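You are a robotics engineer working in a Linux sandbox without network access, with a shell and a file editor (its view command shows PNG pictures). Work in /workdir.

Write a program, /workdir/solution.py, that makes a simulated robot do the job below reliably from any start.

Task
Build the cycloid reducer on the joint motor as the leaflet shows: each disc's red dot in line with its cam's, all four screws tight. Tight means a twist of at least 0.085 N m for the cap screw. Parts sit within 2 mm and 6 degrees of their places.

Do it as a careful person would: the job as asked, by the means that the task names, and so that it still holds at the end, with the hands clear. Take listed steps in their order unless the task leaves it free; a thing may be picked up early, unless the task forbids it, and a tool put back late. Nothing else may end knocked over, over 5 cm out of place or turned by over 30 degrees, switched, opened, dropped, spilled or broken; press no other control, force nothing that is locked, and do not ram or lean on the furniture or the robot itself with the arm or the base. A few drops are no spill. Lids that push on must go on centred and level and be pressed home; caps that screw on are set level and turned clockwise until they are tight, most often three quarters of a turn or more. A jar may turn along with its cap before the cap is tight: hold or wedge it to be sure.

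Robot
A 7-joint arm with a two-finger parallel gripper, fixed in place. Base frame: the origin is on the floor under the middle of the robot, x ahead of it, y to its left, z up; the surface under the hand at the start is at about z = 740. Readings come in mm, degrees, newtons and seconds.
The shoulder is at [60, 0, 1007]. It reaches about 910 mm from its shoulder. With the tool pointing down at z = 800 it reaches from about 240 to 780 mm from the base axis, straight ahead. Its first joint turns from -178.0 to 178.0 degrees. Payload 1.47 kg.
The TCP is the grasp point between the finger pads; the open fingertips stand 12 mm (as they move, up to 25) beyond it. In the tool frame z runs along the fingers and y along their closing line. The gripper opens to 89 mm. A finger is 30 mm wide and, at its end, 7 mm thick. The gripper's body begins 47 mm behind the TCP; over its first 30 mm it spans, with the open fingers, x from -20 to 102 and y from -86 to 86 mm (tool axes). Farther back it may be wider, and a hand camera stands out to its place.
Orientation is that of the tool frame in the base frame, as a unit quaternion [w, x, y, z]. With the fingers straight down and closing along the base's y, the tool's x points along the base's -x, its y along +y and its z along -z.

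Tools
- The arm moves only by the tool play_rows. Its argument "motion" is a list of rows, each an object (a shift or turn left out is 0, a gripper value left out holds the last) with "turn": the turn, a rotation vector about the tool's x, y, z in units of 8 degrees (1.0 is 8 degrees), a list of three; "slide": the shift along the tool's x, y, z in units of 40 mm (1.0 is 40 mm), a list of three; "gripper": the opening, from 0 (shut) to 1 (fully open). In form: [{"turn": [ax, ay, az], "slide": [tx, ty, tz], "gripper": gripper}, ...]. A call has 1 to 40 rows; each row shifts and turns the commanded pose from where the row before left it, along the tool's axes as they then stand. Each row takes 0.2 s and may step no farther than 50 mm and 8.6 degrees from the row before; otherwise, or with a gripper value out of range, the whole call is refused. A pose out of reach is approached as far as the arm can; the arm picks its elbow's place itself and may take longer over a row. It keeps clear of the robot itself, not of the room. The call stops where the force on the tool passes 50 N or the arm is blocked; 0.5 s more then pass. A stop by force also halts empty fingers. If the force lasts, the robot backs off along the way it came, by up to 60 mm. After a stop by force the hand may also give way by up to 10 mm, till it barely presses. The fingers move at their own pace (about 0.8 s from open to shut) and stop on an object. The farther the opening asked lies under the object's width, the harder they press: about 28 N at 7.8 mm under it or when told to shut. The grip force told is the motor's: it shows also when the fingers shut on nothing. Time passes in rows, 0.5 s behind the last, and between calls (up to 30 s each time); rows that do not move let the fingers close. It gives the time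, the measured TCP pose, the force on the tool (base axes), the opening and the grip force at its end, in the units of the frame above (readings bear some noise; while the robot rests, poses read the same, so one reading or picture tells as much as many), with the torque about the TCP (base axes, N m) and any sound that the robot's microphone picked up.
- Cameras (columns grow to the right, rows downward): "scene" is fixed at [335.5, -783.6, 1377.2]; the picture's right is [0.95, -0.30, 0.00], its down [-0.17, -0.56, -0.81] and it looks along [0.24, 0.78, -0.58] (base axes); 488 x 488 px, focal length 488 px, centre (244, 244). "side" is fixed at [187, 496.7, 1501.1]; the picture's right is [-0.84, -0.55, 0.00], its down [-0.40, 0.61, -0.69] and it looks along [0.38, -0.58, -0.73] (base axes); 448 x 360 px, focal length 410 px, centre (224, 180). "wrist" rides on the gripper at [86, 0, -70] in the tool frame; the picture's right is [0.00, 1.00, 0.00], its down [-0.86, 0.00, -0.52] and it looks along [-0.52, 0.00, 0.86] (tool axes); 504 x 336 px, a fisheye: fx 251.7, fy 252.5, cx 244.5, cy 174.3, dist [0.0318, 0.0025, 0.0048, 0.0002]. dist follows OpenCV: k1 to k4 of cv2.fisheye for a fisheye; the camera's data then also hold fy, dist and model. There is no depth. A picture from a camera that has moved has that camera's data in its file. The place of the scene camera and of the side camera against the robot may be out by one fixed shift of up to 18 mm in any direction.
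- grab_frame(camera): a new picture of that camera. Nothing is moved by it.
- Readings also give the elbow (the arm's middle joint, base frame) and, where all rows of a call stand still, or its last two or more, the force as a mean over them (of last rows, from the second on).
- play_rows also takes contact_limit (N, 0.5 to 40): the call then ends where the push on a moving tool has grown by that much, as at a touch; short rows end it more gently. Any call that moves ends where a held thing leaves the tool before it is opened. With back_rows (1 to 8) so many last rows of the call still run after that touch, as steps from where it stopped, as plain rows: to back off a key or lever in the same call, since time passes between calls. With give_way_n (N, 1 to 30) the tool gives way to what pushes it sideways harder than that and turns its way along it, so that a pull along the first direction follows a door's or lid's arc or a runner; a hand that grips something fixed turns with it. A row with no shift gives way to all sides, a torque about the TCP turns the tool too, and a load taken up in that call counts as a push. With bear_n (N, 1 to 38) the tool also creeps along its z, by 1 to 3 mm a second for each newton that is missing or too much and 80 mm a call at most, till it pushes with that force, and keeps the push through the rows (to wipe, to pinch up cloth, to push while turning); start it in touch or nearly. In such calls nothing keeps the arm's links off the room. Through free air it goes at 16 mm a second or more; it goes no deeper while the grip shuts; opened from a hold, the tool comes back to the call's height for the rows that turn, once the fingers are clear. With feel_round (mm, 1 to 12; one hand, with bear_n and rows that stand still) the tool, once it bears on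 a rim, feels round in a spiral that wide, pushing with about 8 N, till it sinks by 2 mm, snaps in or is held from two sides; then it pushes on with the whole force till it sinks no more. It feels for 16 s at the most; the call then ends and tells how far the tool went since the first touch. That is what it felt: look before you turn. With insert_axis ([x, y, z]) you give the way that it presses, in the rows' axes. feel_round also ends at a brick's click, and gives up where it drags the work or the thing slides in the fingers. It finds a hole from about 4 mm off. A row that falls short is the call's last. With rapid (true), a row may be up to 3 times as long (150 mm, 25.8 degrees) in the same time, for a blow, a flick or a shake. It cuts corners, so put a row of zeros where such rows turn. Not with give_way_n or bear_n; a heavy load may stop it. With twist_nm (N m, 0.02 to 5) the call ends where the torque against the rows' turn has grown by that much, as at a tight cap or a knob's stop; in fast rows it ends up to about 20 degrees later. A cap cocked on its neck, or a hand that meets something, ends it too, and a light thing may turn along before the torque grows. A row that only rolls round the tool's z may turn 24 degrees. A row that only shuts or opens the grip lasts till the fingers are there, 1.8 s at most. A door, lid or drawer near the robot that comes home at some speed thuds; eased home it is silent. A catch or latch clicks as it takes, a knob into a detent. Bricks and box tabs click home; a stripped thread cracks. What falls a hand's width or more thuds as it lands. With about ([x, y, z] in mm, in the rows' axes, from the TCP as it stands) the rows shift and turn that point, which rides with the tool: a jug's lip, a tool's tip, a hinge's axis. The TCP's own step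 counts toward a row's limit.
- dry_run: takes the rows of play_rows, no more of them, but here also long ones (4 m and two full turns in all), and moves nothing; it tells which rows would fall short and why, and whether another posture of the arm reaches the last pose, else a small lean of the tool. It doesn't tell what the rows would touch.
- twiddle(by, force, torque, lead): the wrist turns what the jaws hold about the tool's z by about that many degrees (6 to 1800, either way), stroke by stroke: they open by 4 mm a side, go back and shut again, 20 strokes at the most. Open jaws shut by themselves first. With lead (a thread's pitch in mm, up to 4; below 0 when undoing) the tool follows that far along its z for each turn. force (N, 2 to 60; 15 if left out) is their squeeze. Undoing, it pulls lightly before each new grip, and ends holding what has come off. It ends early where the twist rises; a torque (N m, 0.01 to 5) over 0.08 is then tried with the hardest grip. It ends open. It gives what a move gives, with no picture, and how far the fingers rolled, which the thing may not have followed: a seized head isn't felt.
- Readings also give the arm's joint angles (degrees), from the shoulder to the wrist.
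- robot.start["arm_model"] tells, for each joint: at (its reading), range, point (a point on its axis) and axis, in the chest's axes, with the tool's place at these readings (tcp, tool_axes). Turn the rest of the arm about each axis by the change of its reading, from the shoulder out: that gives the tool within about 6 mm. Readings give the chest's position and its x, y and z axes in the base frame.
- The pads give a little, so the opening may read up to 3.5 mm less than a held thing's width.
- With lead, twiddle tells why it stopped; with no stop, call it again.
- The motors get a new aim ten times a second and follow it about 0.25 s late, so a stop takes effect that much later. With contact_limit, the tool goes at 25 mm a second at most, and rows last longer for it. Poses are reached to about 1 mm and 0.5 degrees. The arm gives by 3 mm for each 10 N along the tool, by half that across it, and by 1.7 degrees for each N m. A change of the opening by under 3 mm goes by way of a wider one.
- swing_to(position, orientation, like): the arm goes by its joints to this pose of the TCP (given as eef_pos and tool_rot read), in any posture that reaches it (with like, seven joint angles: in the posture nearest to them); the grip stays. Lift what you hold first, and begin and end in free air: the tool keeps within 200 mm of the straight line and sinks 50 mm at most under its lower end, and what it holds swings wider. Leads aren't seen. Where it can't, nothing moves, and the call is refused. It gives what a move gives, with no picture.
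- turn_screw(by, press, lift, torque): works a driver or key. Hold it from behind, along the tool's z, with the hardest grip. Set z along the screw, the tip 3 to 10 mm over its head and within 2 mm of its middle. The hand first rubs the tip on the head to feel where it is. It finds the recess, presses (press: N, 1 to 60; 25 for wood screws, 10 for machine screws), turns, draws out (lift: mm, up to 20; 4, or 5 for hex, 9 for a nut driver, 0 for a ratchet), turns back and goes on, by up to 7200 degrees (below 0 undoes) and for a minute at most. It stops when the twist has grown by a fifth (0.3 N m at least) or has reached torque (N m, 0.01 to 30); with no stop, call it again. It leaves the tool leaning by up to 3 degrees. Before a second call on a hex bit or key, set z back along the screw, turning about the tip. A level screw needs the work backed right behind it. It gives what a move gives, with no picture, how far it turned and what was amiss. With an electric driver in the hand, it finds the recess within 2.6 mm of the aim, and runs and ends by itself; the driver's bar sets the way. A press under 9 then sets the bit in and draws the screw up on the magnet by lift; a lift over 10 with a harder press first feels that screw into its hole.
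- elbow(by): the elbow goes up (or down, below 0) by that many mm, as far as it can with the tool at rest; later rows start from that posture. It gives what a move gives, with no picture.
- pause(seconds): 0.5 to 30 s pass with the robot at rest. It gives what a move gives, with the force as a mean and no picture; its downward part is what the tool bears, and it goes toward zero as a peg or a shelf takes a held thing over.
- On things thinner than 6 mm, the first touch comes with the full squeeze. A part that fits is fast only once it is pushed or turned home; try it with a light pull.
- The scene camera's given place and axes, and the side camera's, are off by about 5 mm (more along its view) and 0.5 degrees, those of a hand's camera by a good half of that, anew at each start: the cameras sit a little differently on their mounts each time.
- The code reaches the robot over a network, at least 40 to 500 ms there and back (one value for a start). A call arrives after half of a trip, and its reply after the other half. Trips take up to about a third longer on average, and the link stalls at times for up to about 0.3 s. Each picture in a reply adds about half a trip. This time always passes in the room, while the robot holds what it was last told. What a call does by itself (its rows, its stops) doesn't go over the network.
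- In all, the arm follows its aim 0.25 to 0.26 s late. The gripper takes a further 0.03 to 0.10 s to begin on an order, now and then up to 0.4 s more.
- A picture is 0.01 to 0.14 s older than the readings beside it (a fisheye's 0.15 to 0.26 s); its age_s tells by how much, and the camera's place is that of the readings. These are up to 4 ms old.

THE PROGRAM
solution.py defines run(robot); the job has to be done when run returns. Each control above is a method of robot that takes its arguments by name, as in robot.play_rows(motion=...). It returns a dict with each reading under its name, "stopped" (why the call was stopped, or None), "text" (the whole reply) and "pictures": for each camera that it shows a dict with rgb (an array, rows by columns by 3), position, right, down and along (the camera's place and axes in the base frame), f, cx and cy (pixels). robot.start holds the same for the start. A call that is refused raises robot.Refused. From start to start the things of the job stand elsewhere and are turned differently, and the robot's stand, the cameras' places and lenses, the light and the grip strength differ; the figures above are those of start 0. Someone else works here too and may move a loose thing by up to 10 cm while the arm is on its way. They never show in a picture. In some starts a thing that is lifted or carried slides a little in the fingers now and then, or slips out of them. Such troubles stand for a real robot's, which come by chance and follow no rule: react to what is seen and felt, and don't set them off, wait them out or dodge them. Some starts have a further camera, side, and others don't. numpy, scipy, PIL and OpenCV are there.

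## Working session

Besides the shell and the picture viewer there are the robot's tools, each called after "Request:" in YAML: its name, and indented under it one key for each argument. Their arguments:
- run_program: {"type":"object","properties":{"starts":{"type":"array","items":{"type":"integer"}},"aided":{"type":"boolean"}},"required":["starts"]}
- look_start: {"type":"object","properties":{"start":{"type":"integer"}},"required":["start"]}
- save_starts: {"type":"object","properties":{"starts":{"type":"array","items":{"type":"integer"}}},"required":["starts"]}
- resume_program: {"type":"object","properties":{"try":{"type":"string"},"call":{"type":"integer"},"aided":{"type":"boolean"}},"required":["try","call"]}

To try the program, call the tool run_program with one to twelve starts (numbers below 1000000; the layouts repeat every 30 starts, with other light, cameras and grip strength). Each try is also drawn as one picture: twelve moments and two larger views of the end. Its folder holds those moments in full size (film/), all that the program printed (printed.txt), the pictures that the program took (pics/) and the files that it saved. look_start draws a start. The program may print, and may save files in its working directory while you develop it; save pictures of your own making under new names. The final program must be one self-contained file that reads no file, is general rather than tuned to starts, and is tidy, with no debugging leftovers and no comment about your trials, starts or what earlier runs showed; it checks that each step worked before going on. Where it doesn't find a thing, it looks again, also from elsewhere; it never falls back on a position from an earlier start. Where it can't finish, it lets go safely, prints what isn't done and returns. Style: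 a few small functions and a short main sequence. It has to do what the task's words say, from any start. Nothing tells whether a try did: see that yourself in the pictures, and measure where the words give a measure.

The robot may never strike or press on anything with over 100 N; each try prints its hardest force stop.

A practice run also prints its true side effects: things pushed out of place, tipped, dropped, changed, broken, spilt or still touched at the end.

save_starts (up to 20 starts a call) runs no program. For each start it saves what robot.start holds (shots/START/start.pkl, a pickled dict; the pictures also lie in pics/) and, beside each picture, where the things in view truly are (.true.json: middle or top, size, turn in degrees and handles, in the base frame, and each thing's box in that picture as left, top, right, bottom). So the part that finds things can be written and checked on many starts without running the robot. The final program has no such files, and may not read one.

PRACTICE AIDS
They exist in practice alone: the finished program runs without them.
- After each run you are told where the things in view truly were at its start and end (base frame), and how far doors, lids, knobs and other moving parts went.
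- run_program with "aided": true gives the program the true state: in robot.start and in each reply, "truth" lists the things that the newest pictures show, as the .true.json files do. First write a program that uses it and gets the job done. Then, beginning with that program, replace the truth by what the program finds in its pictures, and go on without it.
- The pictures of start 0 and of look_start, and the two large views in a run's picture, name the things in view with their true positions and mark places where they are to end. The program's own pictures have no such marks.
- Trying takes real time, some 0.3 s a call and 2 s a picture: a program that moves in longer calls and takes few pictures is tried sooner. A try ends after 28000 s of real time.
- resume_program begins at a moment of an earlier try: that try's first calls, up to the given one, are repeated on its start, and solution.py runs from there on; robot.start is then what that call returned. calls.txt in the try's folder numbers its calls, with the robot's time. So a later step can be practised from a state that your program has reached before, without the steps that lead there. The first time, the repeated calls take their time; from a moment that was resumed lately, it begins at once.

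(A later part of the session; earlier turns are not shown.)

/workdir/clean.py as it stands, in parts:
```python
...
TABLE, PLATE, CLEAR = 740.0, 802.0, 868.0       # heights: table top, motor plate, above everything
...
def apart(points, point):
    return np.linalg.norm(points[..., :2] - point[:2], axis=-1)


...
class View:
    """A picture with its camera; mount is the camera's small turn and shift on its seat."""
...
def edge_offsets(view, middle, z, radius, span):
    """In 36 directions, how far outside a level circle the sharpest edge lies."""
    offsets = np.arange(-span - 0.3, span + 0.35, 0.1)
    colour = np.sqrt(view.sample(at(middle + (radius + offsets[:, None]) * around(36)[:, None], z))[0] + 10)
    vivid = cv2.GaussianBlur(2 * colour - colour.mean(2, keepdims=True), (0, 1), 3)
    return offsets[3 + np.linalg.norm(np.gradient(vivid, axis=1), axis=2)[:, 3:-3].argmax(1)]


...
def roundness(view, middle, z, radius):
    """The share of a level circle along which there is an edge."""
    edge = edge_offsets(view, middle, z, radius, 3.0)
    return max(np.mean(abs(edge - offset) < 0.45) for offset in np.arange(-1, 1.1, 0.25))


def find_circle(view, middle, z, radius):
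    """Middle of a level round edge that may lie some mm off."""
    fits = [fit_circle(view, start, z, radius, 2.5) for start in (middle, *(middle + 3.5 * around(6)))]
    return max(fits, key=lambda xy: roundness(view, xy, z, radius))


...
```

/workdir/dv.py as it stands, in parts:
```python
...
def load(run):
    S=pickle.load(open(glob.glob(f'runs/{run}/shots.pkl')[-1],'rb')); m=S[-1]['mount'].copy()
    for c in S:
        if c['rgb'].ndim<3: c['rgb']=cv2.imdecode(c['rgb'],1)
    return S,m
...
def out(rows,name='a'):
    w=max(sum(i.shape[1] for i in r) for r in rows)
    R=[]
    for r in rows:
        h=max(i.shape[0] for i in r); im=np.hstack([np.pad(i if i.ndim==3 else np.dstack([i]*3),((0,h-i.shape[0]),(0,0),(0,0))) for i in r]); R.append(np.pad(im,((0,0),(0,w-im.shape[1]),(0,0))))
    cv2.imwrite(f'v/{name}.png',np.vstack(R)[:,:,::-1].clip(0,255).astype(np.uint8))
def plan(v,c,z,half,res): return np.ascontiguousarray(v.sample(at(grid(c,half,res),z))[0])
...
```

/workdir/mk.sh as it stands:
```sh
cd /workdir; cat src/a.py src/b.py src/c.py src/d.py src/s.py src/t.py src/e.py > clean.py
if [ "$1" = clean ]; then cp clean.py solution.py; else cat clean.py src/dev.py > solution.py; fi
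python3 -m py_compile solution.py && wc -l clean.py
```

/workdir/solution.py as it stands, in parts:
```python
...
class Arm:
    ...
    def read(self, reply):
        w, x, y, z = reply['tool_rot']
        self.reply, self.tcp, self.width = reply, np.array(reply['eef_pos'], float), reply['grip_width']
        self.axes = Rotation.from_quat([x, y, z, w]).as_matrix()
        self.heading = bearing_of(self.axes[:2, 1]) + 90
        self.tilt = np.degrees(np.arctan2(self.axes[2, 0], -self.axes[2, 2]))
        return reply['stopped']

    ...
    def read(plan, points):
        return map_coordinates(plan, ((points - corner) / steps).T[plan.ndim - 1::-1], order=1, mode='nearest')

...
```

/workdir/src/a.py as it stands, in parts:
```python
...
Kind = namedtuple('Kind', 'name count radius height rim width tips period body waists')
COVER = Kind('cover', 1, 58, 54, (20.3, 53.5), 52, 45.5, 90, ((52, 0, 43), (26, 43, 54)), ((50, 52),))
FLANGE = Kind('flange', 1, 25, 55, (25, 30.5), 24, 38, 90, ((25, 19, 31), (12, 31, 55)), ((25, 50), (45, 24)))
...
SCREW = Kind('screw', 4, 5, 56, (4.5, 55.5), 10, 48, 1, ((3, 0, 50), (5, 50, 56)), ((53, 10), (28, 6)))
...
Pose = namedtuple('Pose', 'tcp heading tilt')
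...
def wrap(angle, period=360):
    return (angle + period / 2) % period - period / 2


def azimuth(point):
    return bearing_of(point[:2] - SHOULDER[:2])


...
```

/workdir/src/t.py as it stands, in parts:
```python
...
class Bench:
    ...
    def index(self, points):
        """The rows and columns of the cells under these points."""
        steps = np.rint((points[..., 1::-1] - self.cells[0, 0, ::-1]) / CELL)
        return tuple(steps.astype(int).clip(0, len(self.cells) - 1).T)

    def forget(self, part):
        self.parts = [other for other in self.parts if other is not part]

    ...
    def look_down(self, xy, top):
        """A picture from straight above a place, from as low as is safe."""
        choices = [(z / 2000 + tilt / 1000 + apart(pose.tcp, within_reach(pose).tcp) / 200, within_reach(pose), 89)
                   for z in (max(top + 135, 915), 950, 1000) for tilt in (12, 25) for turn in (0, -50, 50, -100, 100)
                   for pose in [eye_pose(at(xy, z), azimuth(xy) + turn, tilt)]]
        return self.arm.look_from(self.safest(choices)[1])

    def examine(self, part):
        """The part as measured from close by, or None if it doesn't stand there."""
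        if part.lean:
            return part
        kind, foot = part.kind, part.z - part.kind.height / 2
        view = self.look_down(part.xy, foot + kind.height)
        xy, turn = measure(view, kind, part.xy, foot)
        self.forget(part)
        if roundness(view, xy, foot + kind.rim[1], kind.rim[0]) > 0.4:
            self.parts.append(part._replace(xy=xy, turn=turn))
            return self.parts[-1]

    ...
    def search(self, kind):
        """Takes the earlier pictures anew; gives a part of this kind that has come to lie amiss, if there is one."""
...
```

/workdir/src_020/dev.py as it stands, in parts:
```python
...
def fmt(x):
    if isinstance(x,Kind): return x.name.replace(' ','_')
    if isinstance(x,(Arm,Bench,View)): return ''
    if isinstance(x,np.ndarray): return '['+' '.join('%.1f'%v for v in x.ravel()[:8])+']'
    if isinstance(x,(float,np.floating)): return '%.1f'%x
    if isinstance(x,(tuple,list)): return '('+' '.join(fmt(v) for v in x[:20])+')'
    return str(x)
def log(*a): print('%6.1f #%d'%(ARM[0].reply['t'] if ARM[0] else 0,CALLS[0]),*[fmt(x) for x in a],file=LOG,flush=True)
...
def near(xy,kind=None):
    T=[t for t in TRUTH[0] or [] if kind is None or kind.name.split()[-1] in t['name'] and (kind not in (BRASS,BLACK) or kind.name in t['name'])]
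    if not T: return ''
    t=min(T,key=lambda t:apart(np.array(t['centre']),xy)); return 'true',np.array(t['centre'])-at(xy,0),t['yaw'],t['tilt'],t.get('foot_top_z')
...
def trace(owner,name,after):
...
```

```bash
cd /workdir && cat src/e.py src/dev.py
```

```text
# ---------------------------------------------------------------- handling

def grasp_pose(contact, width, heading, tilt, shift):
    """The pose that has the pads' ends, that far off their middle, at a point of a part."""
    pad = contact + 3 * np.sin(np.radians(tilt)) * UP
    return Pose(pad - hand_axes(heading, tilt) @ [shift, 0, finger_reach(width)], heading, tilt)


def upright_grasps(part, seat):
    """The ways to grip a part that stands; only a plain one from above, on a measured part, serves to fit it."""
    kind = part.kind
    headings = part.turn + np.linspace(0, 360, 14 if kind is DISC else 36, False)
    for (tilt, shift), (i, heading) in product(SLANTS[:-1], enumerate(headings)):
        contact, plain = part.xy, not (shift or part.lean)
        if kind is DISC and shift:
            contact = part.xy + (-1) ** i * 6.8 * unit(heading)
        elif kind is DISC:
            heading += 90
        if not plain or abs(wrap(seat.turn + heading - part.turn - azimuth(seat.xy), kind.period)) < 135:
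            pose = grasp_pose(at(contact, part.z - kind.height / 2 + kind.tips), kind.width, heading, tilt, shift)
            yield Grasp(0.3 * (shift != 0) + tilt / 400, pose, kind.width + 9,
                        part._replace(lean=0), 'fit' if plain else 'stand', tilt)


def tipped_grasps(part):
    """The ways to grip a part that has tipped over: best so that a swing of the hand stands it up."""
    kind, rod = part.kind, part.kind in (ROLLER, SCREW)
    middle = at(part.xy, part.z - min(kind.radius * 2 / 3, kind.height * 0.4, 8) - 1.5)
    reverse = part._replace(turn=part.turn + 180, lean=180 - part.lean)
    for part, (tilt, shift) in product([part, reverse] if len(kind.body) == 1 else [part], SLANTS):
        for (height, width), side in product(kind.waists, (1, -1)):
            upright = tilt - side * part.lean
            left = abs(upright - np.clip(upright, *TILTS))
            stands = left < 3 and height == kind.waists[0][0] if rod else left < 20
            contact = middle + (kind.height / 2 - height) * hand_axes(part.turn, part.lean)[:, 2]
            yield Grasp(0.3 * (not stands) + tilt / 400 + stands * left / 100,
                        grasp_pose(contact, width, part.turn + 90 - 90 * side, tilt, shift), width + 9, part,
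                        'stand' if stands else 'lay', np.clip(upright if stands else upright + 90 * side, *TILTS))
        if rod and abs(part.lean - 90) < 15:
            yield Grasp(0.4 + tilt / 400, grasp_pose(middle, kind.height, part.turn + 90, tilt, shift),
                        kind.height + 9, part, 'lay', tilt)


def pick(arm, bench, part, seat):
    """Grips a part where it is."""
    bench.forget(part)
    _, pose, opening, part, use, rest = bench.safest(tipped_grasps(part) if part.lean > 20 else upright_grasps(part, seat))
    kind, margin = part.kind, rims(part)[:, 2].max() + 5 - pose.tcp[2] + finger_reach(opening)
    arm.travel(raised(pose, margin + 35), opening)
    if arm.lower(pose, margin):
        if arm.tcp[2] > pose.tcp[2] + 6:
            raise Mishap(f'the fingers did not get down beside the {kind.name}')
        arm.lift(1.5)
    arm.grip(opening - 19)
    if abs(arm.width + 9 - opening) > (2.5 if use == 'fit' else 3.5):
        arm.grip(opening)
        raise Mishap(f'the grip missed the {kind.name}')
    if kind is SCREW and use == 'fit':
        bench.socket = part.xy
    if kind is DISC and use == 'fit':
        xy, turn = measure(arm.look(), kind, part.xy, TABLE)
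        part = part._replace(xy=xy, turn=turn)
    held = (rims(part) - arm.tcp) @ arm.axes
    held[:, 1] -= held[:2, 1].mean() * (kind is not DISC)
    arm.hold = Hold(kind, arm.width, held, part.turn - arm.heading, use, rest)
    if part.z < PLATE - 15 and apart(part.xy, bench.motor) < 70:
        outwards = at(25 * unit(bearing_of(part.xy - bench.motor)), 4)
        arm.move(Pose(arm.tcp + outwards, arm.heading, arm.tilt), step=4, contact_limit=8)


def set_down(arm, bench):
    """Stands or lays what the hand holds on a free place; a screw that can stand goes into the rack."""
    kind, width, held, _, use, rest = arm.hold
    racked = kind is SCREW and use != 'lay'
    spot, choices = bench.socket if racked else bench.free_spot(arm.tcp), []
    for heading in range(0, 360, 20):
        points = held @ hand_axes(heading, rest).T
        askew = abs(wrap(bearing_of(points[0] - points[1]) - azimuth(spot))) * (use == 'lay')
        tcp = at(spot - (points[:2].mean(0) if use == 'lay' else points[0])[:2], TABLE - points[:, 2].min())
        choices.append((askew / 1000, Pose(tcp + 16 * racked * UP, heading, rest), width + 12))
    pose = bench.safest(choices)[1]
    arm.travel(raised(pose, 70))
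    if racked:
        sink(arm, pose, 20)
    elif not arm.move(raised(pose, 12), step=5, contact_limit=4):
        arm.move(raised(pose, -10), step=2, contact_limit=3)
    arm.grip(width + 12)
    arm.lift(kind.height, step=10)
    bench.parts.append(standing(kind, spot, TABLE + 4 * racked))


def gather(arm, bench, seat):
    """Stands up on a free place whatever of this kind has fallen."""
    for _ in range(4):
        stray = bench.search(seat.kind)
        if not stray:
            return
        pick(arm, bench, stray, seat)
        set_down(arm, bench)


def fetch(arm, bench, seat):
    """Gets the part for a seat into a plain grip from above, by way of a free place if need be."""
    for _ in range(4):
        pick(arm, bench, bench.find(seat.kind), seat)
        if arm.hold.use == 'fit':
            break
        set_down(arm, bench)
    else:
        raise Mishap(f'the {seat.kind.name} could not be gripped from above')
    if seat.kind is FLANGE:
        spot, foot = bench.free_spot(arm.tcp), arm.hold.rims[0]
        arm.travel(Pose(at(spot + 45 * unit(azimuth(spot)), CLEAR + foot[2]), azimuth(spot), 0), rest=2)
        turn = pin_turn(arm.look(), arm.tcp + arm.axes @ foot, arm.heading)
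        arm.hold = arm.hold._replace(turn=turn - arm.heading)
    elif seat.kind is ROLLER:
        arm.hold = arm.hold._replace(turn=90)


def sink(arm, home, entry):
    """Lowers the held part into a seat that begins that far above home, easing it in; gives the gap left."""
    def gap():
        return arm.tcp[2] - home.tcp[2]

    start, down = np.inf, (-UP @ hand_axes(home.heading, home.tilt)).tolist()
    arm.lower(raised(home, -5), entry + 8, step=2)
    for _ in range(5):
        caught = gap()
        if 1.2 < caught < entry - 1.5:
            arm.play([{}] * 6, bear_n=9, give_way_n=1.5, insert_axis=down)
        if gap() > max(3, caught - 1):
            arm.play([{}] * 3, bear_n=10, feel_round=3, insert_axis=down)
        if gap() < 1.2 or gap() > start - 1 or apart(arm.tcp, home.tcp) > 4:
            break
        start = gap()
        arm.lift(-5 - start, step=2, contact_limit=5)
    return gap()


def insert(arm, seat):
    """Puts the held part on its seat, allowing for a slide in the fingers; gives the hand's pose there."""
    kind, foot, turn = arm.hold.kind, arm.hold.rims[0], arm.hold.turn
    way = azimuth(seat.xy)
    heading = way + wrap(seat.turn - turn - way, kind.period)
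    for twist in (0, 3, -3, 6, -6) if kind in (FLANGE, BRASS, BLACK) else (0, 0):
        home = Pose(at(seat.xy, seat.foot) - hand_axes(heading + twist) @ foot, heading + twist, 0)
        arm.travel(raised(home, CLEAR - seat.foot))
        if sink(arm, home, seat.entry - seat.foot) < 7.5:
            if apart(arm.tcp, home.tcp) < 2.5:
                return home
            break
        arm.lift(home.tcp[2] + seat.entry + 3 - seat.foot - arm.tcp[2], step=5)
    raise Mishap(f'the {kind.name} did not go in')


def square_cam(arm, grip, flat):
    """Leans the held disc, and so its cam, on the shaft's flat and slides it up and down: the cam turns true."""
    strokes = [{'slide': [0, 0, step / 40]} for step in (-2, -2, 2, 2) * 2]
    arm.play([{}] * 5 + strokes, bear_n=7, give_way_n=1, insert_axis=(at(-unit(flat), 0) @ arm.axes).tolist())
    arm.settle(grip)


def regrip(arm, kind, grip):
    """Takes hold of a part on its seat; tells whether it is there."""
    margin = kind.height - kind.tips + 6
    arm.travel(raised(grip, margin + 10), kind.width + 9)
    arm.lower(grip, margin)
    arm.grip(kind.width - 10)
    return abs(arm.width - kind.width) < 2.5 and arm.tcp[2] < grip.tcp[2] + 3


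def align(arm, bench, seat, home):
    """Lets go of a seated cam, disc or cover, looks, and grips it again till it is turned right."""
    kind, grip = seat.kind, home._replace(tcp=at(home.tcp, min(arm.tcp[2], home.tcp[2] + 1) + 0.5))
    for attempt in range(5):
        if kind is DISC:
            square_cam(arm, grip._replace(tcp=at(grip.tcp, arm.tcp[2])), bench.turn)
        arm.grip(kind.width + 9)
        view = bench.look_down(seat.xy, seat.foot + kind.height)
        xy, turn = measure(view, kind, seat.xy, seat.foot)
        error = wrap(turn - seat.turn, kind.period)
        cam_error = kind is DISC and wrap(dot_bearing(view, (xy + seat.xy) / 2, seat.foot + 10, 6.4) - seat.turn)
        if apart(xy, seat.xy) > 2:
            break
        if abs(error) < {DISC: 2, COVER: 0.8}.get(kind, 2.5) * (1 + attempt / 5) and abs(cam_error) < 3 + attempt / 2:
            return
        if not regrip(arm, kind, grip):
            break
        grip = grip._replace(heading=grip.heading - error)
        arm.move(grip)
    arm.grip(kind.width + 9)
    raise Mishap(f'the {kind.name} is not turned right')


def top_error(arm, seat):
    """Feels with the fingertips how much too high a part's top stands; -10 if nothing is there."""
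    kind, way = seat.kind, azimuth(seat.xy)
    opening = 0.73 * kind.width * (kind.width > 12)
    top = Pose(at(seat.xy, seat.foot + kind.height + finger_reach(opening)), way + wrap(seat.turn - way, 180), 0)
    arm.travel(raised(top, CLEAR + 3 - seat.foot - kind.height), opening, rest=2)
    arm.lower(raised(top, -10), max(15, seat.entry + 13 - seat.foot - kind.height), step=2, limit=3)
    return arm.tcp[2] - top.tcp[2]


def fit(arm, bench, seat):
    """Fetches a part, builds it in and feels that it is down, starting over after a mishap."""
    bench.note_motor()
    for attempt in range(8):
        try:
            if arm.hold:
                set_down(arm, bench)
            if attempt:
                gather(arm, bench, seat)
            fetch(arm, bench, seat)
            home = insert(arm, seat)
            if seat.kind is SCREW:
                arm.twiddle(720)
            elif seat.kind in (BRASS, BLACK, DISC, COVER):
                align(arm, bench, seat, home)
            else:
                arm.grip(seat.kind.width + 6)
            if not -8 < top_error(arm, seat) < 2:
                raise Mishap(f'the {seat.kind.name} is not down on its seat')
            bench.built.append(standing(seat.kind, seat.xy, seat.foot))
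            return
        except Mishap as mishap:
            print(f'Trying again: {mishap}.')
    raise Stuck(f'the {seat.kind.name} could not be fitted')


def tighten(arm, seat):
    """Turns a started screw with the fingers; tells whether it got tight with its head down."""
    grip = grasp_pose(at(seat.xy, seat.foot + SCREW.tips - 3), SCREW.width, azimuth(seat.xy), 0, 0)
    for _ in range(8):
        if not regrip(arm, SCREW, grip):
            arm.grip(SCREW.width + 9)
        elif arm.twiddle(1800):
            arm.twiddle(90, force=60, torque=0.14)
            if top_error(arm, seat) < -5:
                return True
    return False


def seats(motor, turn):
    """The leaflet's steps in their order; turn is the way to the red dot on the motor's plate."""
    holes, offset = plate_holes(motor, turn), 2 * unit(turn)
    return [Seat(BRASS, motor + offset, turn, 832, PLATE),
            Seat(DISC, motor + offset, turn, 812.4, PLATE),
            Seat(BLACK, motor - offset, turn + 180, 832, 812.4),
            Seat(DISC, motor - offset, turn + 180, 822.8, 812.4),
            *(Seat(ROLLER, hole, bearing_of(hole - motor), 822.4, 792) for hole in holes[[0, 4, 2, 6, 1, 5, 3, 7]]),
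            Seat(FLANGE, motor, turn, 822.4, 803.5),
            Seat(BEARING, motor, turn, 858.5, 834.5),
            Seat(COVER, motor, turn, 838, PLATE),
            *(Seat(SCREW, hole, turn, 846, PLATE) for hole in holes[[8, 10, 9, 11]])]


def run(robot):
    arm, bench, steps = Arm(robot), None, seats(np.zeros(2), 0)
    try:
        bench = Bench(arm)
        steps = seats(bench.motor, bench.turn)
        for seat in steps:
            fit(arm, bench, seat)
        loose = sum(not tighten(arm, seat) for seat in steps if seat.kind is SCREW)
        print(f'Not done: {loose} of the screws did not feel tight.' if loose else 'The reducer is built.')
    except (Stuck, Mishap, robot.Refused) as trouble:
        left = [seat.kind.name for seat in steps[len(bench.built) if bench else 0:]]
        print(f'Stopped: {trouble}. Not done:', ', '.join([*left, 'tightening the screws']))
        with suppress(Mishap, robot.Refused):
            if arm.hold:
                set_down(arm, bench)
    arm.grip(min(89, arm.width + 5))
    arm.lift(max(0, 1000 - arm.tcp[2]))


import pickle, time, traceback
LOG=open('log.txt','w'); SHOTS=[]; TAG=['']; ARM=[None]; TRUTH=[None]
def fmt(x):
    if isinstance(x,Kind): return x.name.replace(' ','_')
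    if isinstance(x,(Arm,Bench,View)): return ''
    if isinstance(x,np.ndarray): return '['+' '.join('%.1f'%v for v in x.ravel()[:8])+']'
    if isinstance(x,(float,np.floating)): return '%.1f'%x
    if isinstance(x,(tuple,list)): return '('+' '.join(fmt(v) for v in x[:20])+')'
    return str(x)
def log(*a): print('%6.1f #%d'%(ARM[0].reply['t'] if ARM[0] else 0,CALLS[0]),*[fmt(x) for x in a],file=LOG,flush=True)
CALLS=[0]
class Counted:
    def __init__(s,r): s.r=r; s.start=r.start; s.Refused=r.Refused
    def __getattr__(s,n):
        def f(**k):
            r=getattr(s.r,n)(**k); CALLS[0]+=1
            for l in r.get('text','').split('\n'):
                if any(w in l for w in ('thud','click','crack','sound')): log('    sound',l[:200])
            U=r.get('truth') if isinstance(r,dict) else None
            if U: TRUTH[0]=U['things'] if isinstance(U,dict) else U
            if n in('twiddle',) or 'bear_n' in k or (r.get('stopped') and 'changed by as much' not in r['stopped']):
                log('   ',n,{a:b for a,b in k.items() if a!='motion'},np.array(r['eef_pos']),'F',np.array(r['force']),'w',r['grip_width'],r.get('fingers rolled',''),(r['stopped'] or '')[:90 if n!='twiddle' else 300])
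            elif 'contact_limit' in k: log('    touch' if r['stopped'] else '    free',np.array(r['eef_pos']),'F',np.array(r['force']))
            return r
        return f
def near(xy,kind=None):
    T=[t for t in TRUTH[0] or [] if kind is None or kind.name.split()[-1] in t['name'] and (kind not in (BRASS,BLACK) or kind.name in t['name'])]
    if not T: return ''
    t=min(T,key=lambda t:apart(np.array(t['centre']),xy)); return 'true',np.array(t['centre'])-at(xy,0),t['yaw'],t['tilt'],t.get('foot_top_z')
def _look(self):
    c=self.robot.grab_frame(camera='wrist')['pictures']['wrist']
    SHOTS.append(dict(c,rgb=c['rgb'].copy(),tcp=self.tcp,R=self.axes,tag=TAG[0],truth=TRUTH[0],width=self.width,mount=self.mount.copy(),t=self.reply['t']))
    return View(c,self.mount,self.width)
Arm.look=_look
def trace(owner,name,after):
    f=getattr(owner,name) if owner else globals()[name]
    def g(*a,**k):
        old=TAG[0]; TAG[0]=name
        try: r=f(*a,**k)
        except Exception as e: log('!',name,repr(e)); raise
        finally: TAG[0]=old
        x=after(r,*a)
        if x: log(*x)
        return r
    setattr(owner,name,g) if owner else globals().__setitem__(name,g)
_init=Arm.__init__
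def init(self,robot): _init(self,robot); ARM[0]=self
Arm.__init__=init
trace(Bench,'sweep',lambda r,b:('sweep',b.way))
trace(None,'calibrate',lambda r,*a:('calib %.2f %.2f %.2f %.3f'%(*r[0],r[1],r[2]),a[0][0].mount.round(2).tolist()))
trace(Bench,'find_motor',lambda r,b:None)
trace(Bench,'chart',lambda r,b,v:('chart',' '.join('%s%s%.1f'%(p.kind.name[:3],fmt(p.xy.round()).replace('.0',''),p.score) for p in b.parts)))
trace(Bench,'look_round',lambda r,b,xy:('  round',xy,'shot',len(SHOTS)-2,' '.join('%s%s%.1f'%(p.kind.name[:3],fmt(p.xy-xy),p.score) for p in b.parts if apart(p.xy,xy)<70)))
trace(Bench,'look_down',lambda r,b,xy,top:None)
trace(Bench,'find',lambda r,b,k:('  find',r.kind,r.xy,r.turn,'shot',len(SHOTS)-1,*near(r.xy,r.kind)))
trace(Bench,'safest',lambda r,b,c,o,*i:o!=89 and ('  pose',r.tcp,'rel %.0f'%wrap(r.heading-azimuth(r.tcp)),'t',r.tilt,'risk %.2f'%next(b.risks([r],o,*i))))
trace(None,'pick',lambda r,a,*_:('  held',a.hold,'w',a.width,np.array(a.reply['joint angles']).round()))
trace(None,'set_down',lambda r,a,b:('  set down',b.parts[-1].xy))
trace(None,'pin_turn',lambda r,v,foot,h:('  pins',r,'shot',len(SHOTS)-1,*near(foot,FLANGE)))
trace(None,'sink',lambda r,a,home,e:('  sink',bool(r),a.tcp-home.tcp,'rel %.0f'%wrap(a.heading-azimuth(a.tcp))))
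trace(None,'measure',lambda r,v,k,xy,*f:f and ('  seated',r[0]-xy,r[1],'shot',len(SHOTS)-1,*near(xy,k)))
trace(None,'fit',lambda r,a,b,s:('FIT',s.kind))
trace(Arm,'unwind',lambda r,a,w:('  unwind',np.array(a.reply['joint angles']).round()))
_play=Arm.play
def play(self,rows,**k):
    h=self.hold
    try: return _play(self,rows,**k)
    except Mishap:
        log('SLIP',h.kind,self.tcp,TAG[0]); self.robot.grab_frame(camera='scene')
        log('SLIP truth',[(t['centre'],t['yaw'],t['tilt']) for t in TRUTH[0] or [] if h.kind.name.split()[-1] in t['name']]); raise
Arm.play=play
_run=run
def run(robot):
    try: _run(Counted(robot))
    except Exception: log(traceback.format_exc()); raise
    finally:
        log('END')
        for c in SHOTS: c['rgb']=cv2.imencode('.png',c['rgb'])[1]
        pickle.dump(SHOTS,open('shots.pkl','wb'))
```

```bash
cd /workdir && cat t25.py dv.py && ls runs | tail -20
```

```text
from dv import *
from collections import defaultdict
K={k.name.replace(' ','_'):k for k in (COVER,FLANGE,BEARING,BRASS,BLACK,DISC,ROLLER,SCREW)}; D=defaultdict(list)
for run in sorted(x.split('/')[1] for x in glob.glob('runs/020_*')):
    S,m=load(run)
    for l in open(f'runs/{run}/log.txt'):
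        w=l.replace('[',' ').replace(']',' ').split()
        if len(w)>3 and w[2]=='find' and w[3] in K:
            k=K[w[3]]; xy=np.array(w[4:6],float); c=S[int(w[8])]; v=View(c,m,c['width']); f=TABLE+4*(k is SCREW)
            if k in (ROLLER,SCREW) and np.random.rand()>.3: continue
            p,_=measure(v,k,xy+[2,-2],f); D[k.name].append((round(roundness(v,p,f+k.rim[1],k.rim[0]),2),round(apart(p,xy),1),run[9:]))
for k,v in D.items(): print(k,len(v),[(float(a),float(b),c) for a,b,c in sorted(v)[:7]],max(x[1] for x in v))
import pickle,time,glob,sys,json
exec(''.join(open(f'/workdir/src/{n}.py').read() for n in 'abcdste'))
np.set_printoptions(precision=2,suppress=True,linewidth=170)
def load(run):
    S=pickle.load(open(glob.glob(f'runs/{run}/shots.pkl')[-1],'rb')); m=S[-1]['mount'].copy()
    for c in S:
        if c['rgb'].ndim<3: c['rgb']=cv2.imdecode(c['rgb'],1)
    return S,m
def views(S,m,tag): return [View(c,m,c['width']) for c in S if c['tag']==tag]
def out(rows,name='a'):
    w=max(sum(i.shape[1] for i in r) for r in rows)
    R=[]
    for r in rows:
        h=max(i.shape[0] for i in r); im=np.hstack([np.pad(i if i.ndim==3 else np.dstack([i]*3),((0,h-i.shape[0]),(0,0),(0,0))) for i in r]); R.append(np.pad(im,((0,0),(0,w-im.shape[1]),(0,0))))
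    cv2.imwrite(f'v/{name}.png',np.vstack(R)[:,:,::-1].clip(0,255).astype(np.uint8))
def plan(v,c,z,half,res): return np.ascontiguousarray(v.sample(at(grid(c,half,res),z))[0])
def motor(run):
    l=[x for x in open(glob.glob(f'runs/{run}/log.txt')[-1]) if x.startswith('calib')][0].replace('[',' ').replace(']',' ').split()
    return np.array(l[1:3],float),float(l[3])
NAMES={'brass cam':BRASS,'black cam':BLACK,'cycloid disc':DISC,'reducer cover':COVER,'ball bearing':BEARING,'output flange':FLANGE,'cap screw':SCREW,'steel roller':ROLLER}
def things(s): return json.load(open(f'shots/{s%30}/pics/000_scene.true.json'))['things']
def offline(V,M,way,turn=0):
    b=Bench.__new__(Bench); b.turn=turn; b.built=[]; b.motor=M; b.way=way; b.cells=grid(SHOULDER[:2]+520*unit(way),560)
    b.table=np.median(blend(V,grid(M,150,5),TABLE).reshape(3,-1),1); b.map_table(V); return b
def chartpic(b,T=()):
    im=cv2.applyColorMap(np.uint8(((b.heights-740)*1.8).clip(0,255)),cv2.COLORMAP_TURBO)[:,:,::-1].copy(); im[~b.top&(b.heights==740)]=100
    px=lambda p:tuple(np.int32((np.array(p[:2])-b.cells[0,0])/CELL))
    for t in T: cv2.circle(im,px(t['centre']),2,(255,0,0),-1)
    for p in b.parts: cv2.circle(im,px(p.xy),int(p.kind.radius/CELL),(255,255,255),1); cv2.putText(im,f'{p.kind.name[:3]}{p.score:.1f}',px(p.xy+8),0,.35,(255,255,0),1)
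    return im
def mosaic(V,cells,z):
    tot=0;w=1e-6
    for v in V:
        eye=v.place()[0]; c,seen=v.sample(at(cells,z)); sh=seen*np.exp(-12*((cells-eye[:2])**2).sum(2)/(eye[2]-z)**2); tot=tot+c*sh[...,None]; w=w+sh
    return (tot/w[...,None])[::-1]
def calib(run):
    L=open(glob.glob(f'runs/{run}/log.txt')[0]).read().split('\n'); c=[l for l in L if ' calib ' in l][-1].split()
    return np.array(c[3:5],float),float(c[5]),float([l for l in L if ' sweep ' in l][0].split()[3])
019_start94
019_start95
019_start96
019_start97
019_start98
019_start99
020_start100
020_start105
020_start121
020_start122
020_start127
020_start129
020_start147
020_start91
020_start93
020_start94
020_start96
020_start98
021_start93
022_start93
```

```bash
cd /workdir && cat > t26.py <<'E'
from dv import *
rows=[]
for run in ['020_start91','020_start94','020_start100','020_start127','020_start129','020_start147']:
    S,m=load(run)
    for l in open(f'runs/{run}/log.txt'):
        w=l.replace('[',' ').replace(']',' ').split()
        if len(w)>3 and w[2]=='find' and w[3]=='cover':
            xy=np.array(w[4:6],float); c=S[int(w[8])]; v=View(c,m,c['width'])
            r=[(R,round(roundness(v,xy,TABLE+53.5,R),2)) for R in (17,18,19,20.3,21.5,23,24,25,26,27)]
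            print(run,r, np.median(edge_offsets(v,xy,TABLE+53.5,20.3,3)))
            im=plan(v,xy,TABLE+53.5,65,0.4).clip(0,255).astype(np.uint8)
            rows.append(im)
out([rows[:3],rows[3:6]])
E
python3 t26.py
```

```text
020_start91 [(17, np.float64(0.61)), (18, np.float64(0.61)), (19, np.float64(0.61)), (20.3, np.float64(0.0)), (21.5, np.float64(0.42)), (23, np.float64(0.17)), (24, np.float64(0.11)), (25, np.float64(0.89)), (26, np.float64(0.89)), (27, np.float64(0.72))] -2.399999999999999
020_start94 [(17, np.float64(0.42)), (18, np.float64(0.42)), (19, np.float64(0.42)), (20.3, np.float64(0.31)), (21.5, np.float64(0.39)), (23, np.float64(0.0)), (24, np.float64(0.06)), (25, np.float64(0.56)), (26, np.float64(0.58)), (27, np.float64(0.56))] -1.4999999999999982
020_start100 [(17, np.float64(0.78)), (18, np.float64(0.58)), (19, np.float64(0.44)), (20.3, np.float64(0.33)), (21.5, np.float64(0.56)), (23, np.float64(0.03)), (24, np.float64(0.08)), (25, np.float64(0.78)), (26, np.float64(0.78)), (27, np.float64(0.44))] -1.0999999999999979
020_start127 [(17, np.float64(0.47)), (18, np.float64(0.47)), (19, np.float64(0.42)), (20.3, np.float64(0.39)), (21.5, np.float64(0.53)), (23, np.float64(0.0)), (24, np.float64(0.19)), (25, np.float64(1.0)), (26, np.float64(1.0)), (27, np.float64(0.5))] -1.7499999999999984
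020_start129 [(17, np.float64(0.78)), (18, np.float64(0.75)), (19, np.float64(0.72)), (20.3, np.float64(0.03)), (21.5, np.float64(0.47)), (23, np.float64(0.03)), (24, np.float64(0.06)), (25, np.float64(0.89)), (26, np.float64(0.89)), (27, np.float64(0.75))] -2.299999999999999
020_start147 [(17, np.float64(0.97)), (18, np.float64(0.97)), (19, np.float64(0.92)), (20.3, np.float64(0.06)), (21.5, np.float64(0.53)), (23, np.float64(0.06)), (24, np.float64(0.08)), (25, np.float64(0.89)), (26, np.float64(0.89)), (27, np.float64(0.81))] -2.299999999999999
```

View /workdir/v/a.png

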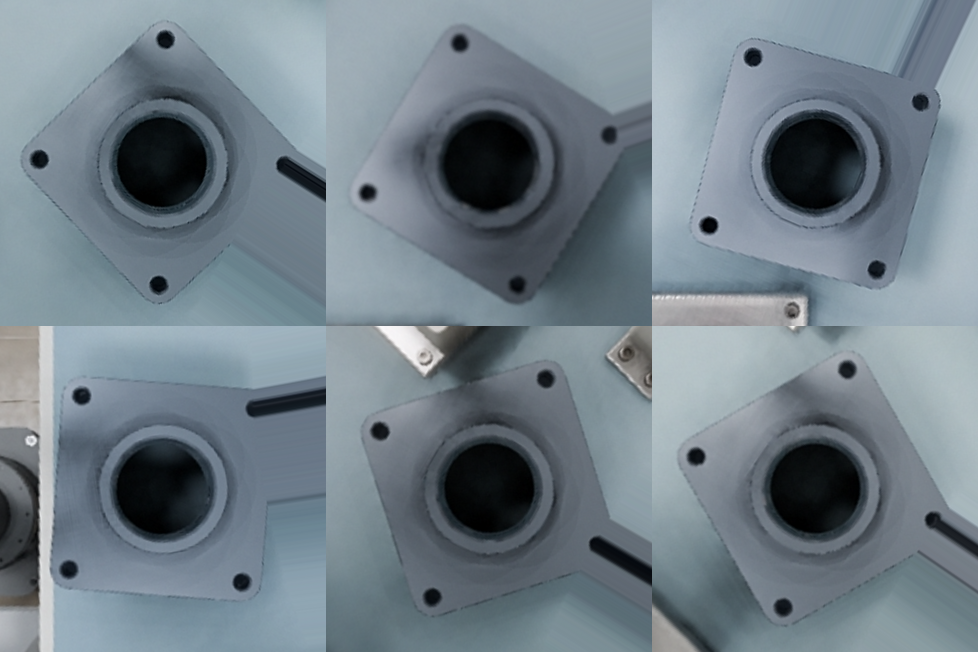

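```bash
cd /workdir && cat > t26.py <<'E'
from dv import *
for run in ['020_start91','020_start94','020_start100','020_start127','020_start129','020_start147']:
    S,m=load(run)
    for l in open(f'runs/{run}/log.txt'):
        w=l.replace('[',' ').replace(']',' ').split()
        if len(w)>3 and w[2]=='find' and w[3]=='cover':
            xy=np.array(w[4:6],float); c=S[int(w[8])]; v=View(c,m,c['width'])
            for R,z in ((26,53.5),(19.3,44),(18,53.5)):
                P=[find_circle(v,xy+o,TABLE+z,R) for o in ([0,0],[4,2],[-3,-4],[-2,5])]
                print(run,R,[round(float(apart(p,xy)),1) for p in P],round(roundness(v,P[0],TABLE+z,R),2))
E
python3 t26.py; grep -h held runs/020_*/log.txt | awk '{print $4, $5}' | sort | uniq -c | sort -k2,2 -k3,3n | awk '{printf "%s %s x%s; ",$2,$3,$1}'; python3 -m pyflakes clean.py
```

```text
020_start91 26 [0.1, 0.1, 0.1, 0.2] 0.94
020_start91 19.3 [0.2, 0.2, 0.2, 0.2] 1.0
020_start91 18 [0.5, 0.5, 0.6, 0.5] 1.0
020_start94 26 [0.6, 0.6, 0.6, 0.6] 0.69
020_start94 19.3 [0.5, 0.5, 0.5, 0.5] 0.78
020_start94 18 [0.8, 0.8, 0.8, 0.9] 0.75
020_start100 26 [0.4, 0.4, 0.4, 0.4] 1.0
020_start100 19.3 [0.3, 0.3, 0.3, 0.3] 0.58
020_start100 18 [0.4, 0.4, 0.4, 0.4] 0.61
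020_start127 26 [0.2, 0.2, 0.2, 0.2] 1.0
020_start127 19.3 [0.0, 0.0, 0.0, 0.0] 0.58
020_start127 18 [0.5, 0.5, 0.5, 0.5] 0.58
020_start129 26 [0.1, 0.1, 0.1, 0.1] 0.89
020_start129 19.3 [0.2, 0.2, 0.2, 0.2] 0.97
020_start129 18 [0.5, 0.5, 0.5, 0.5] 0.97
020_start147 26 [0.1, 0.1, 0.1, 0.1] 0.89
020_start147 19.3 [0.1, 0.1, 0.1, 0.1] 1.0
020_start147 18 [0.3, 0.3, 0.3, 0.3] 1.0
(bearing [-0.2 x1; (bearing [-13.8 x1; (bearing [-8.8 x1; (bearing [0.5 x1; (bearing [1.3 x1; (bearing [-0.0 x2; (bearing [0.1 x2; (bearing [0.2 x2; (black_cam [-0.1 x1; (black_cam [-0.2 x1; (black_cam [-0.3 x1; (black_cam [-0.9 x1; (black_cam [-1.3 x1; (black_cam [-12.3 x1; (black_cam [-12.5 x1; (black_cam [-12.6 x1; (black_cam [-12.8 x1; (black_cam [-13.1 x1; (black_cam [-14.5 x1; (black_cam [0.0 x1; (black_cam [0.1 x1; (black_cam [0.3 x1; (black_cam [0.8 x1; (black_cam [0.9 x1; (black_cam [1.0 x1; (black_cam [1.2 x1; (brass_cam [-0.1 x1; (brass_cam [-0.2 x1; (brass_cam [-0.3 x1; (brass_cam [-0.5 x1; (brass_cam [-0.7 x1; (brass_cam [-0.8 x1; (brass_cam [-0.9 x1; (brass_cam [-13.1 x1; (brass_cam [-14.2 x1; (brass_cam [0.2 x1; (brass_cam [0.3 x1; (brass_cam [0.7 x1; (brass_cam [0.1 x2; (cover [-0.5 x1; (cover [-0.6 x1; (cover [-0.7 x1; (cover [-0.8 x1; (cover [-0.9 x1; (cover [-24.1 x1; (cover [0.1 x1; (cover [0.7 x1; (cover [1.3 x1; (disc [-0.4 x1; (disc [-0.5 x1; (disc [-0.9 x1; (disc [-1.0 x1; (disc [-1.1 x1; (disc [-1.7 x1; (disc [-11.9 x1; (disc [-19.5 x1; (disc [-19.6 x1; (disc [-21.1 x1; (disc [-6.7 x1; (disc [-7.7 x1; (disc [0.2 x1; (disc [0.8 x1; (disc [0.9 x1; (disc [1.1 x1; (disc [16.5 x1; (disc [-0.0 x2; (disc [-0.3 x2; (disc [-0.6 x2; (disc [-0.2 x4; (disc [0.4 x4; (flange [-0.4 x1; (flange [-0.6 x1; (flange [-0.9 x1; (flange [-1.0 x1; (flange [0.2 x1; (flange [0.3 x1; (flange [0.7 x1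; (flange [0.5 x2; (lying_roller [-0.2 x1; (lying_roller [-1.4 x1; (lying_roller [-5.7 x1; (lying_roller [-6.4 x1; (lying_roller [-6.6 x1; (lying_roller [-7.1 x1; (lying_roller [3.7 x1; (lying_roller [3.8 x1; (lying_roller [4.0 x1; (lying_roller [4.1 x1; (lying_roller [-6.2 x2; (lying_roller [-6.9 x2; (roller [-0.0 x1; (roller [-0.2 x1; (roller [-0.6 x1; (roller [-1.0 x1; (roller [-1.1 x1; (roller [-19.3 x1; (roller [-2.3 x1; (roller [-20.1 x1; (roller [-20.4 x1; (roller [-20.5 x1; (roller [-20.8 x1; (roller [-21.3 x1; (roller [-27.2 x1; (roller [-28.1 x1; (roller [-31.4 x1; (roller [-32.4 x1; (roller [-9.3 x1; (roller [0.0 x1; (roller [1.6 x1; (roller [2.3 x1; (roller [8.8 x1; (roller [-0.7 x2; (roller [-0.8 x2; (roller [0.9 x2; (roller [1.0 x2; (roller [-0.3 x3; (roller [-0.4 x3; (roller [0.7 x3; (roller [0.6 x4; (roller [0.5 x5; (roller [0.8 x5; (roller [-0.5 x6; (roller [0.4 x7; (roller [0.2 x8; (roller [0.3 x8; (roller [0.1 x9; (roller [-0.1 x11; (screw [-0.1 x1; (screw [-0.4 x1; (screw [-0.5 x1; (screw [-0.9 x1; (screw [-1.1 x1; (screw [0.0 x1; (screw [0.3 x1; (screw [0.9 x1; (screw [1.1 x1; (screw [-0.0 x2; (screw [0.1 x2; (screw [0.4 x2; (screw [0.6 x2; (screw [-0.2 x3; (screw [-0.3 x3; (screw [-0.6 x3; (screw [-1.0 x3; (screw [0.2 x4; {'bear_n': 10, x16; {'contact_limit': 4} x1; {} [332.5 x1; {} [338.1 x1; {} [340.8 x1; {} [360.9 x1; {} [484.6 x1; {} [528.9 x1; {} [543.7 x1; {} [578.5 x1; {} [633.9 x1; {} [637.0 x1; {} [776.1 x1; 
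python3.13: No module named pyflakes
```

```bash
cd /workdir && grep -h ' held (' runs/020_*/log.txt | python3 -c "
import sys,re,collections
D=collections.defaultdict(list)
for l in sys.stdin:
    m=re.search(r'held \((\w+).* w ([\d.]+)',l); D[m[1]].append(float(m[2]))
for k,v in D.items(): print(k,min(v),max(v),len(v))
"
python3 - <<'E'
import re
def sub(f,a,b):
    s=open(f).read(); assert s.count(a)==1,(f,a,s.count(a)); open(f,'w').write(s.replace(a,b))
sub('src/a.py',"58, 54, (20.3, 53.5), 52","58, 54, (26, 53.5), 52")
sub('src/t.py',"for tilt in (12, 25) for turn","for tilt in (18, 28) for turn")
sub('src/t.py',"kind.rim[0]) > 0.4:","kind.rim[0]) > (0.6 if kind is FLANGE else 0.38):")
sub('src/e.py',"""    if kind is SCREW and use == 'fit':
        bench.socket = part.xy
""","")
sub('src/e.py',"""    bench.forget(part)
    _, pose,""","""    bench.forget(part)
    if part.kind is SCREW and not part.lean:
        bench.socket = part.xy
    _, pose,""")
sub('src/e.py',"racked = kind is SCREW and use != 'lay'","racked = kind is SCREW and use != 'lay' and bench.socket is not None")
s=open('src/dev.py').read()
s=s.replace("return View(c,self.mount,self.width)","return View(c,self.mount,self.width,Pose(self.tcp,self.heading,self.tilt))")
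s=s.replace("if isinstance(x,np.ndarray): return '['+' '.join('%.1f'%v for v in x.ravel()[:8])+']'","if isinstance(x,np.ndarray): return '['+' '.join('%.1f'%v for v in x.ravel()[:8 if x.ndim<2 else 3])+']'")
i=s.index("trace(Bench,'chart'"); j=s.index("trace(Arm,'unwind'")
s=s[:i]+'''def plist(P): return ' '.join('%s%s%.1f'%(p.kind.name[:3]+'_'*bool(p.lean),fmt(p.xy.round()).replace('.0',''),p.score) for p in P)
trace(Bench,'map_table',lambda r,b,v:('chart',plist(b.parts)))
trace(Bench,'chart',lambda r,b,v,*_:len(v)>2 and ('chart',plist(r)))
trace(Bench,'look_round',lambda r,b,xy:('  round',xy,'shot',len(SHOTS)-2,' '.join('%s%s%.1f'%(p.kind.name[:3]+'_'*bool(p.lean),fmt(p.xy-xy),p.score) for p in b.parts if apart(p.xy,xy)<70)))
trace(Bench,'look_down',lambda r,b,xy,top:None)
trace(Bench,'note_motor',lambda r,b:None)
trace(Bench,'examine',lambda r,b,p:r is None and ('  REJECT',p.kind,p.xy,'shot',len(SHOTS)-1,*near(p.xy,p.kind)))
trace(Bench,'find',lambda r,b,k:('  find',r.kind,r.xy,r.turn,'shot',len(SHOTS)-1,*near(r.xy,r.kind)))
trace(Bench,'search',lambda r,b,k:('  search',k,bool(r),'shot',len(SHOTS)))
trace(None,'fit_stray',lambda r,k,*_:('  stray',r[:5],'%.2f'%r.score,*near(r.xy,k)))
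trace(Bench,'safest',lambda r,b,c:r[2]!=89 and ('  pose',r[1].tcp,'rel %.0f'%wrap(r[1].heading-azimuth(r[1].tcp)),'t',r[1].tilt,r[2],*r[4:]))
trace(None,'pick',lambda r,a,*_:('  held',a.hold,'w',a.width,np.array(a.reply['joint angles']).round()))
trace(None,'set_down',lambda r,a,b:('  set down',b.parts[-1].xy))
trace(None,'pin_turn',lambda r,v,foot,h:('  pins',r,'shot',len(SHOTS)-1,*near(foot,FLANGE)))
trace(None,'sink',lambda r,a,home,e:('  sink',a.tcp-home.tcp,'rel %.0f'%wrap(a.heading-azimuth(a.tcp))))
trace(None,'measure',lambda r,v,k,xy,f:f>TABLE+10 and ('  seated',r[0]-xy,r[1],'shot',len(SHOTS)-1,*near(xy,k)))
trace(None,'top_error',lambda r,a,s:('  top',r))
trace(None,'tighten',lambda r,a,s:('TIGHT',r))
trace(None,'fit',lambda r,a,b,s:('FIT',s.kind))
_print=print
def print(*a,**k):
    _print(*a,**k)
    if not k: log('PRINT',*a)
'''+s[j:]
s=s.replace("def log(*a): print(","def log(*a): _print(")
open('src/dev.py','w').write(s)
E
sh mk.sh; python3 - <<'E'
import ast,builtins,sys
src=open('/workdir/solution.py').read()
import symtable
def walk(t,g):
    for s in t.get_symbols():
        if s.is_global() and s.is_referenced() and s.get_name() not in g and not hasattr(builtins,s.get_name()): print('undefined',s.get_name(),'in',t.get_name())
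    for c in t.get_children(): walk(c,g)
t=symtable.symtable(src,'s','exec'); g={s.get_name() for s in t.get_symbols() if s.is_assigned() or s.is_imported() or s.is_namespace()}
walk(t,g)
E
```

```text
brass_cam 19.7 20.3 14
disc 58.8 60.1 31
black_cam 19.6 20.2 18
roller 11.5 12.4 101
lying_roller 11.8 12.3 14
flange 23.7 24.3 9
bearing 39.4 40.4 11
cover 51.5 52.3 9
screw 9.5 10.2 33
1067 clean.py
```

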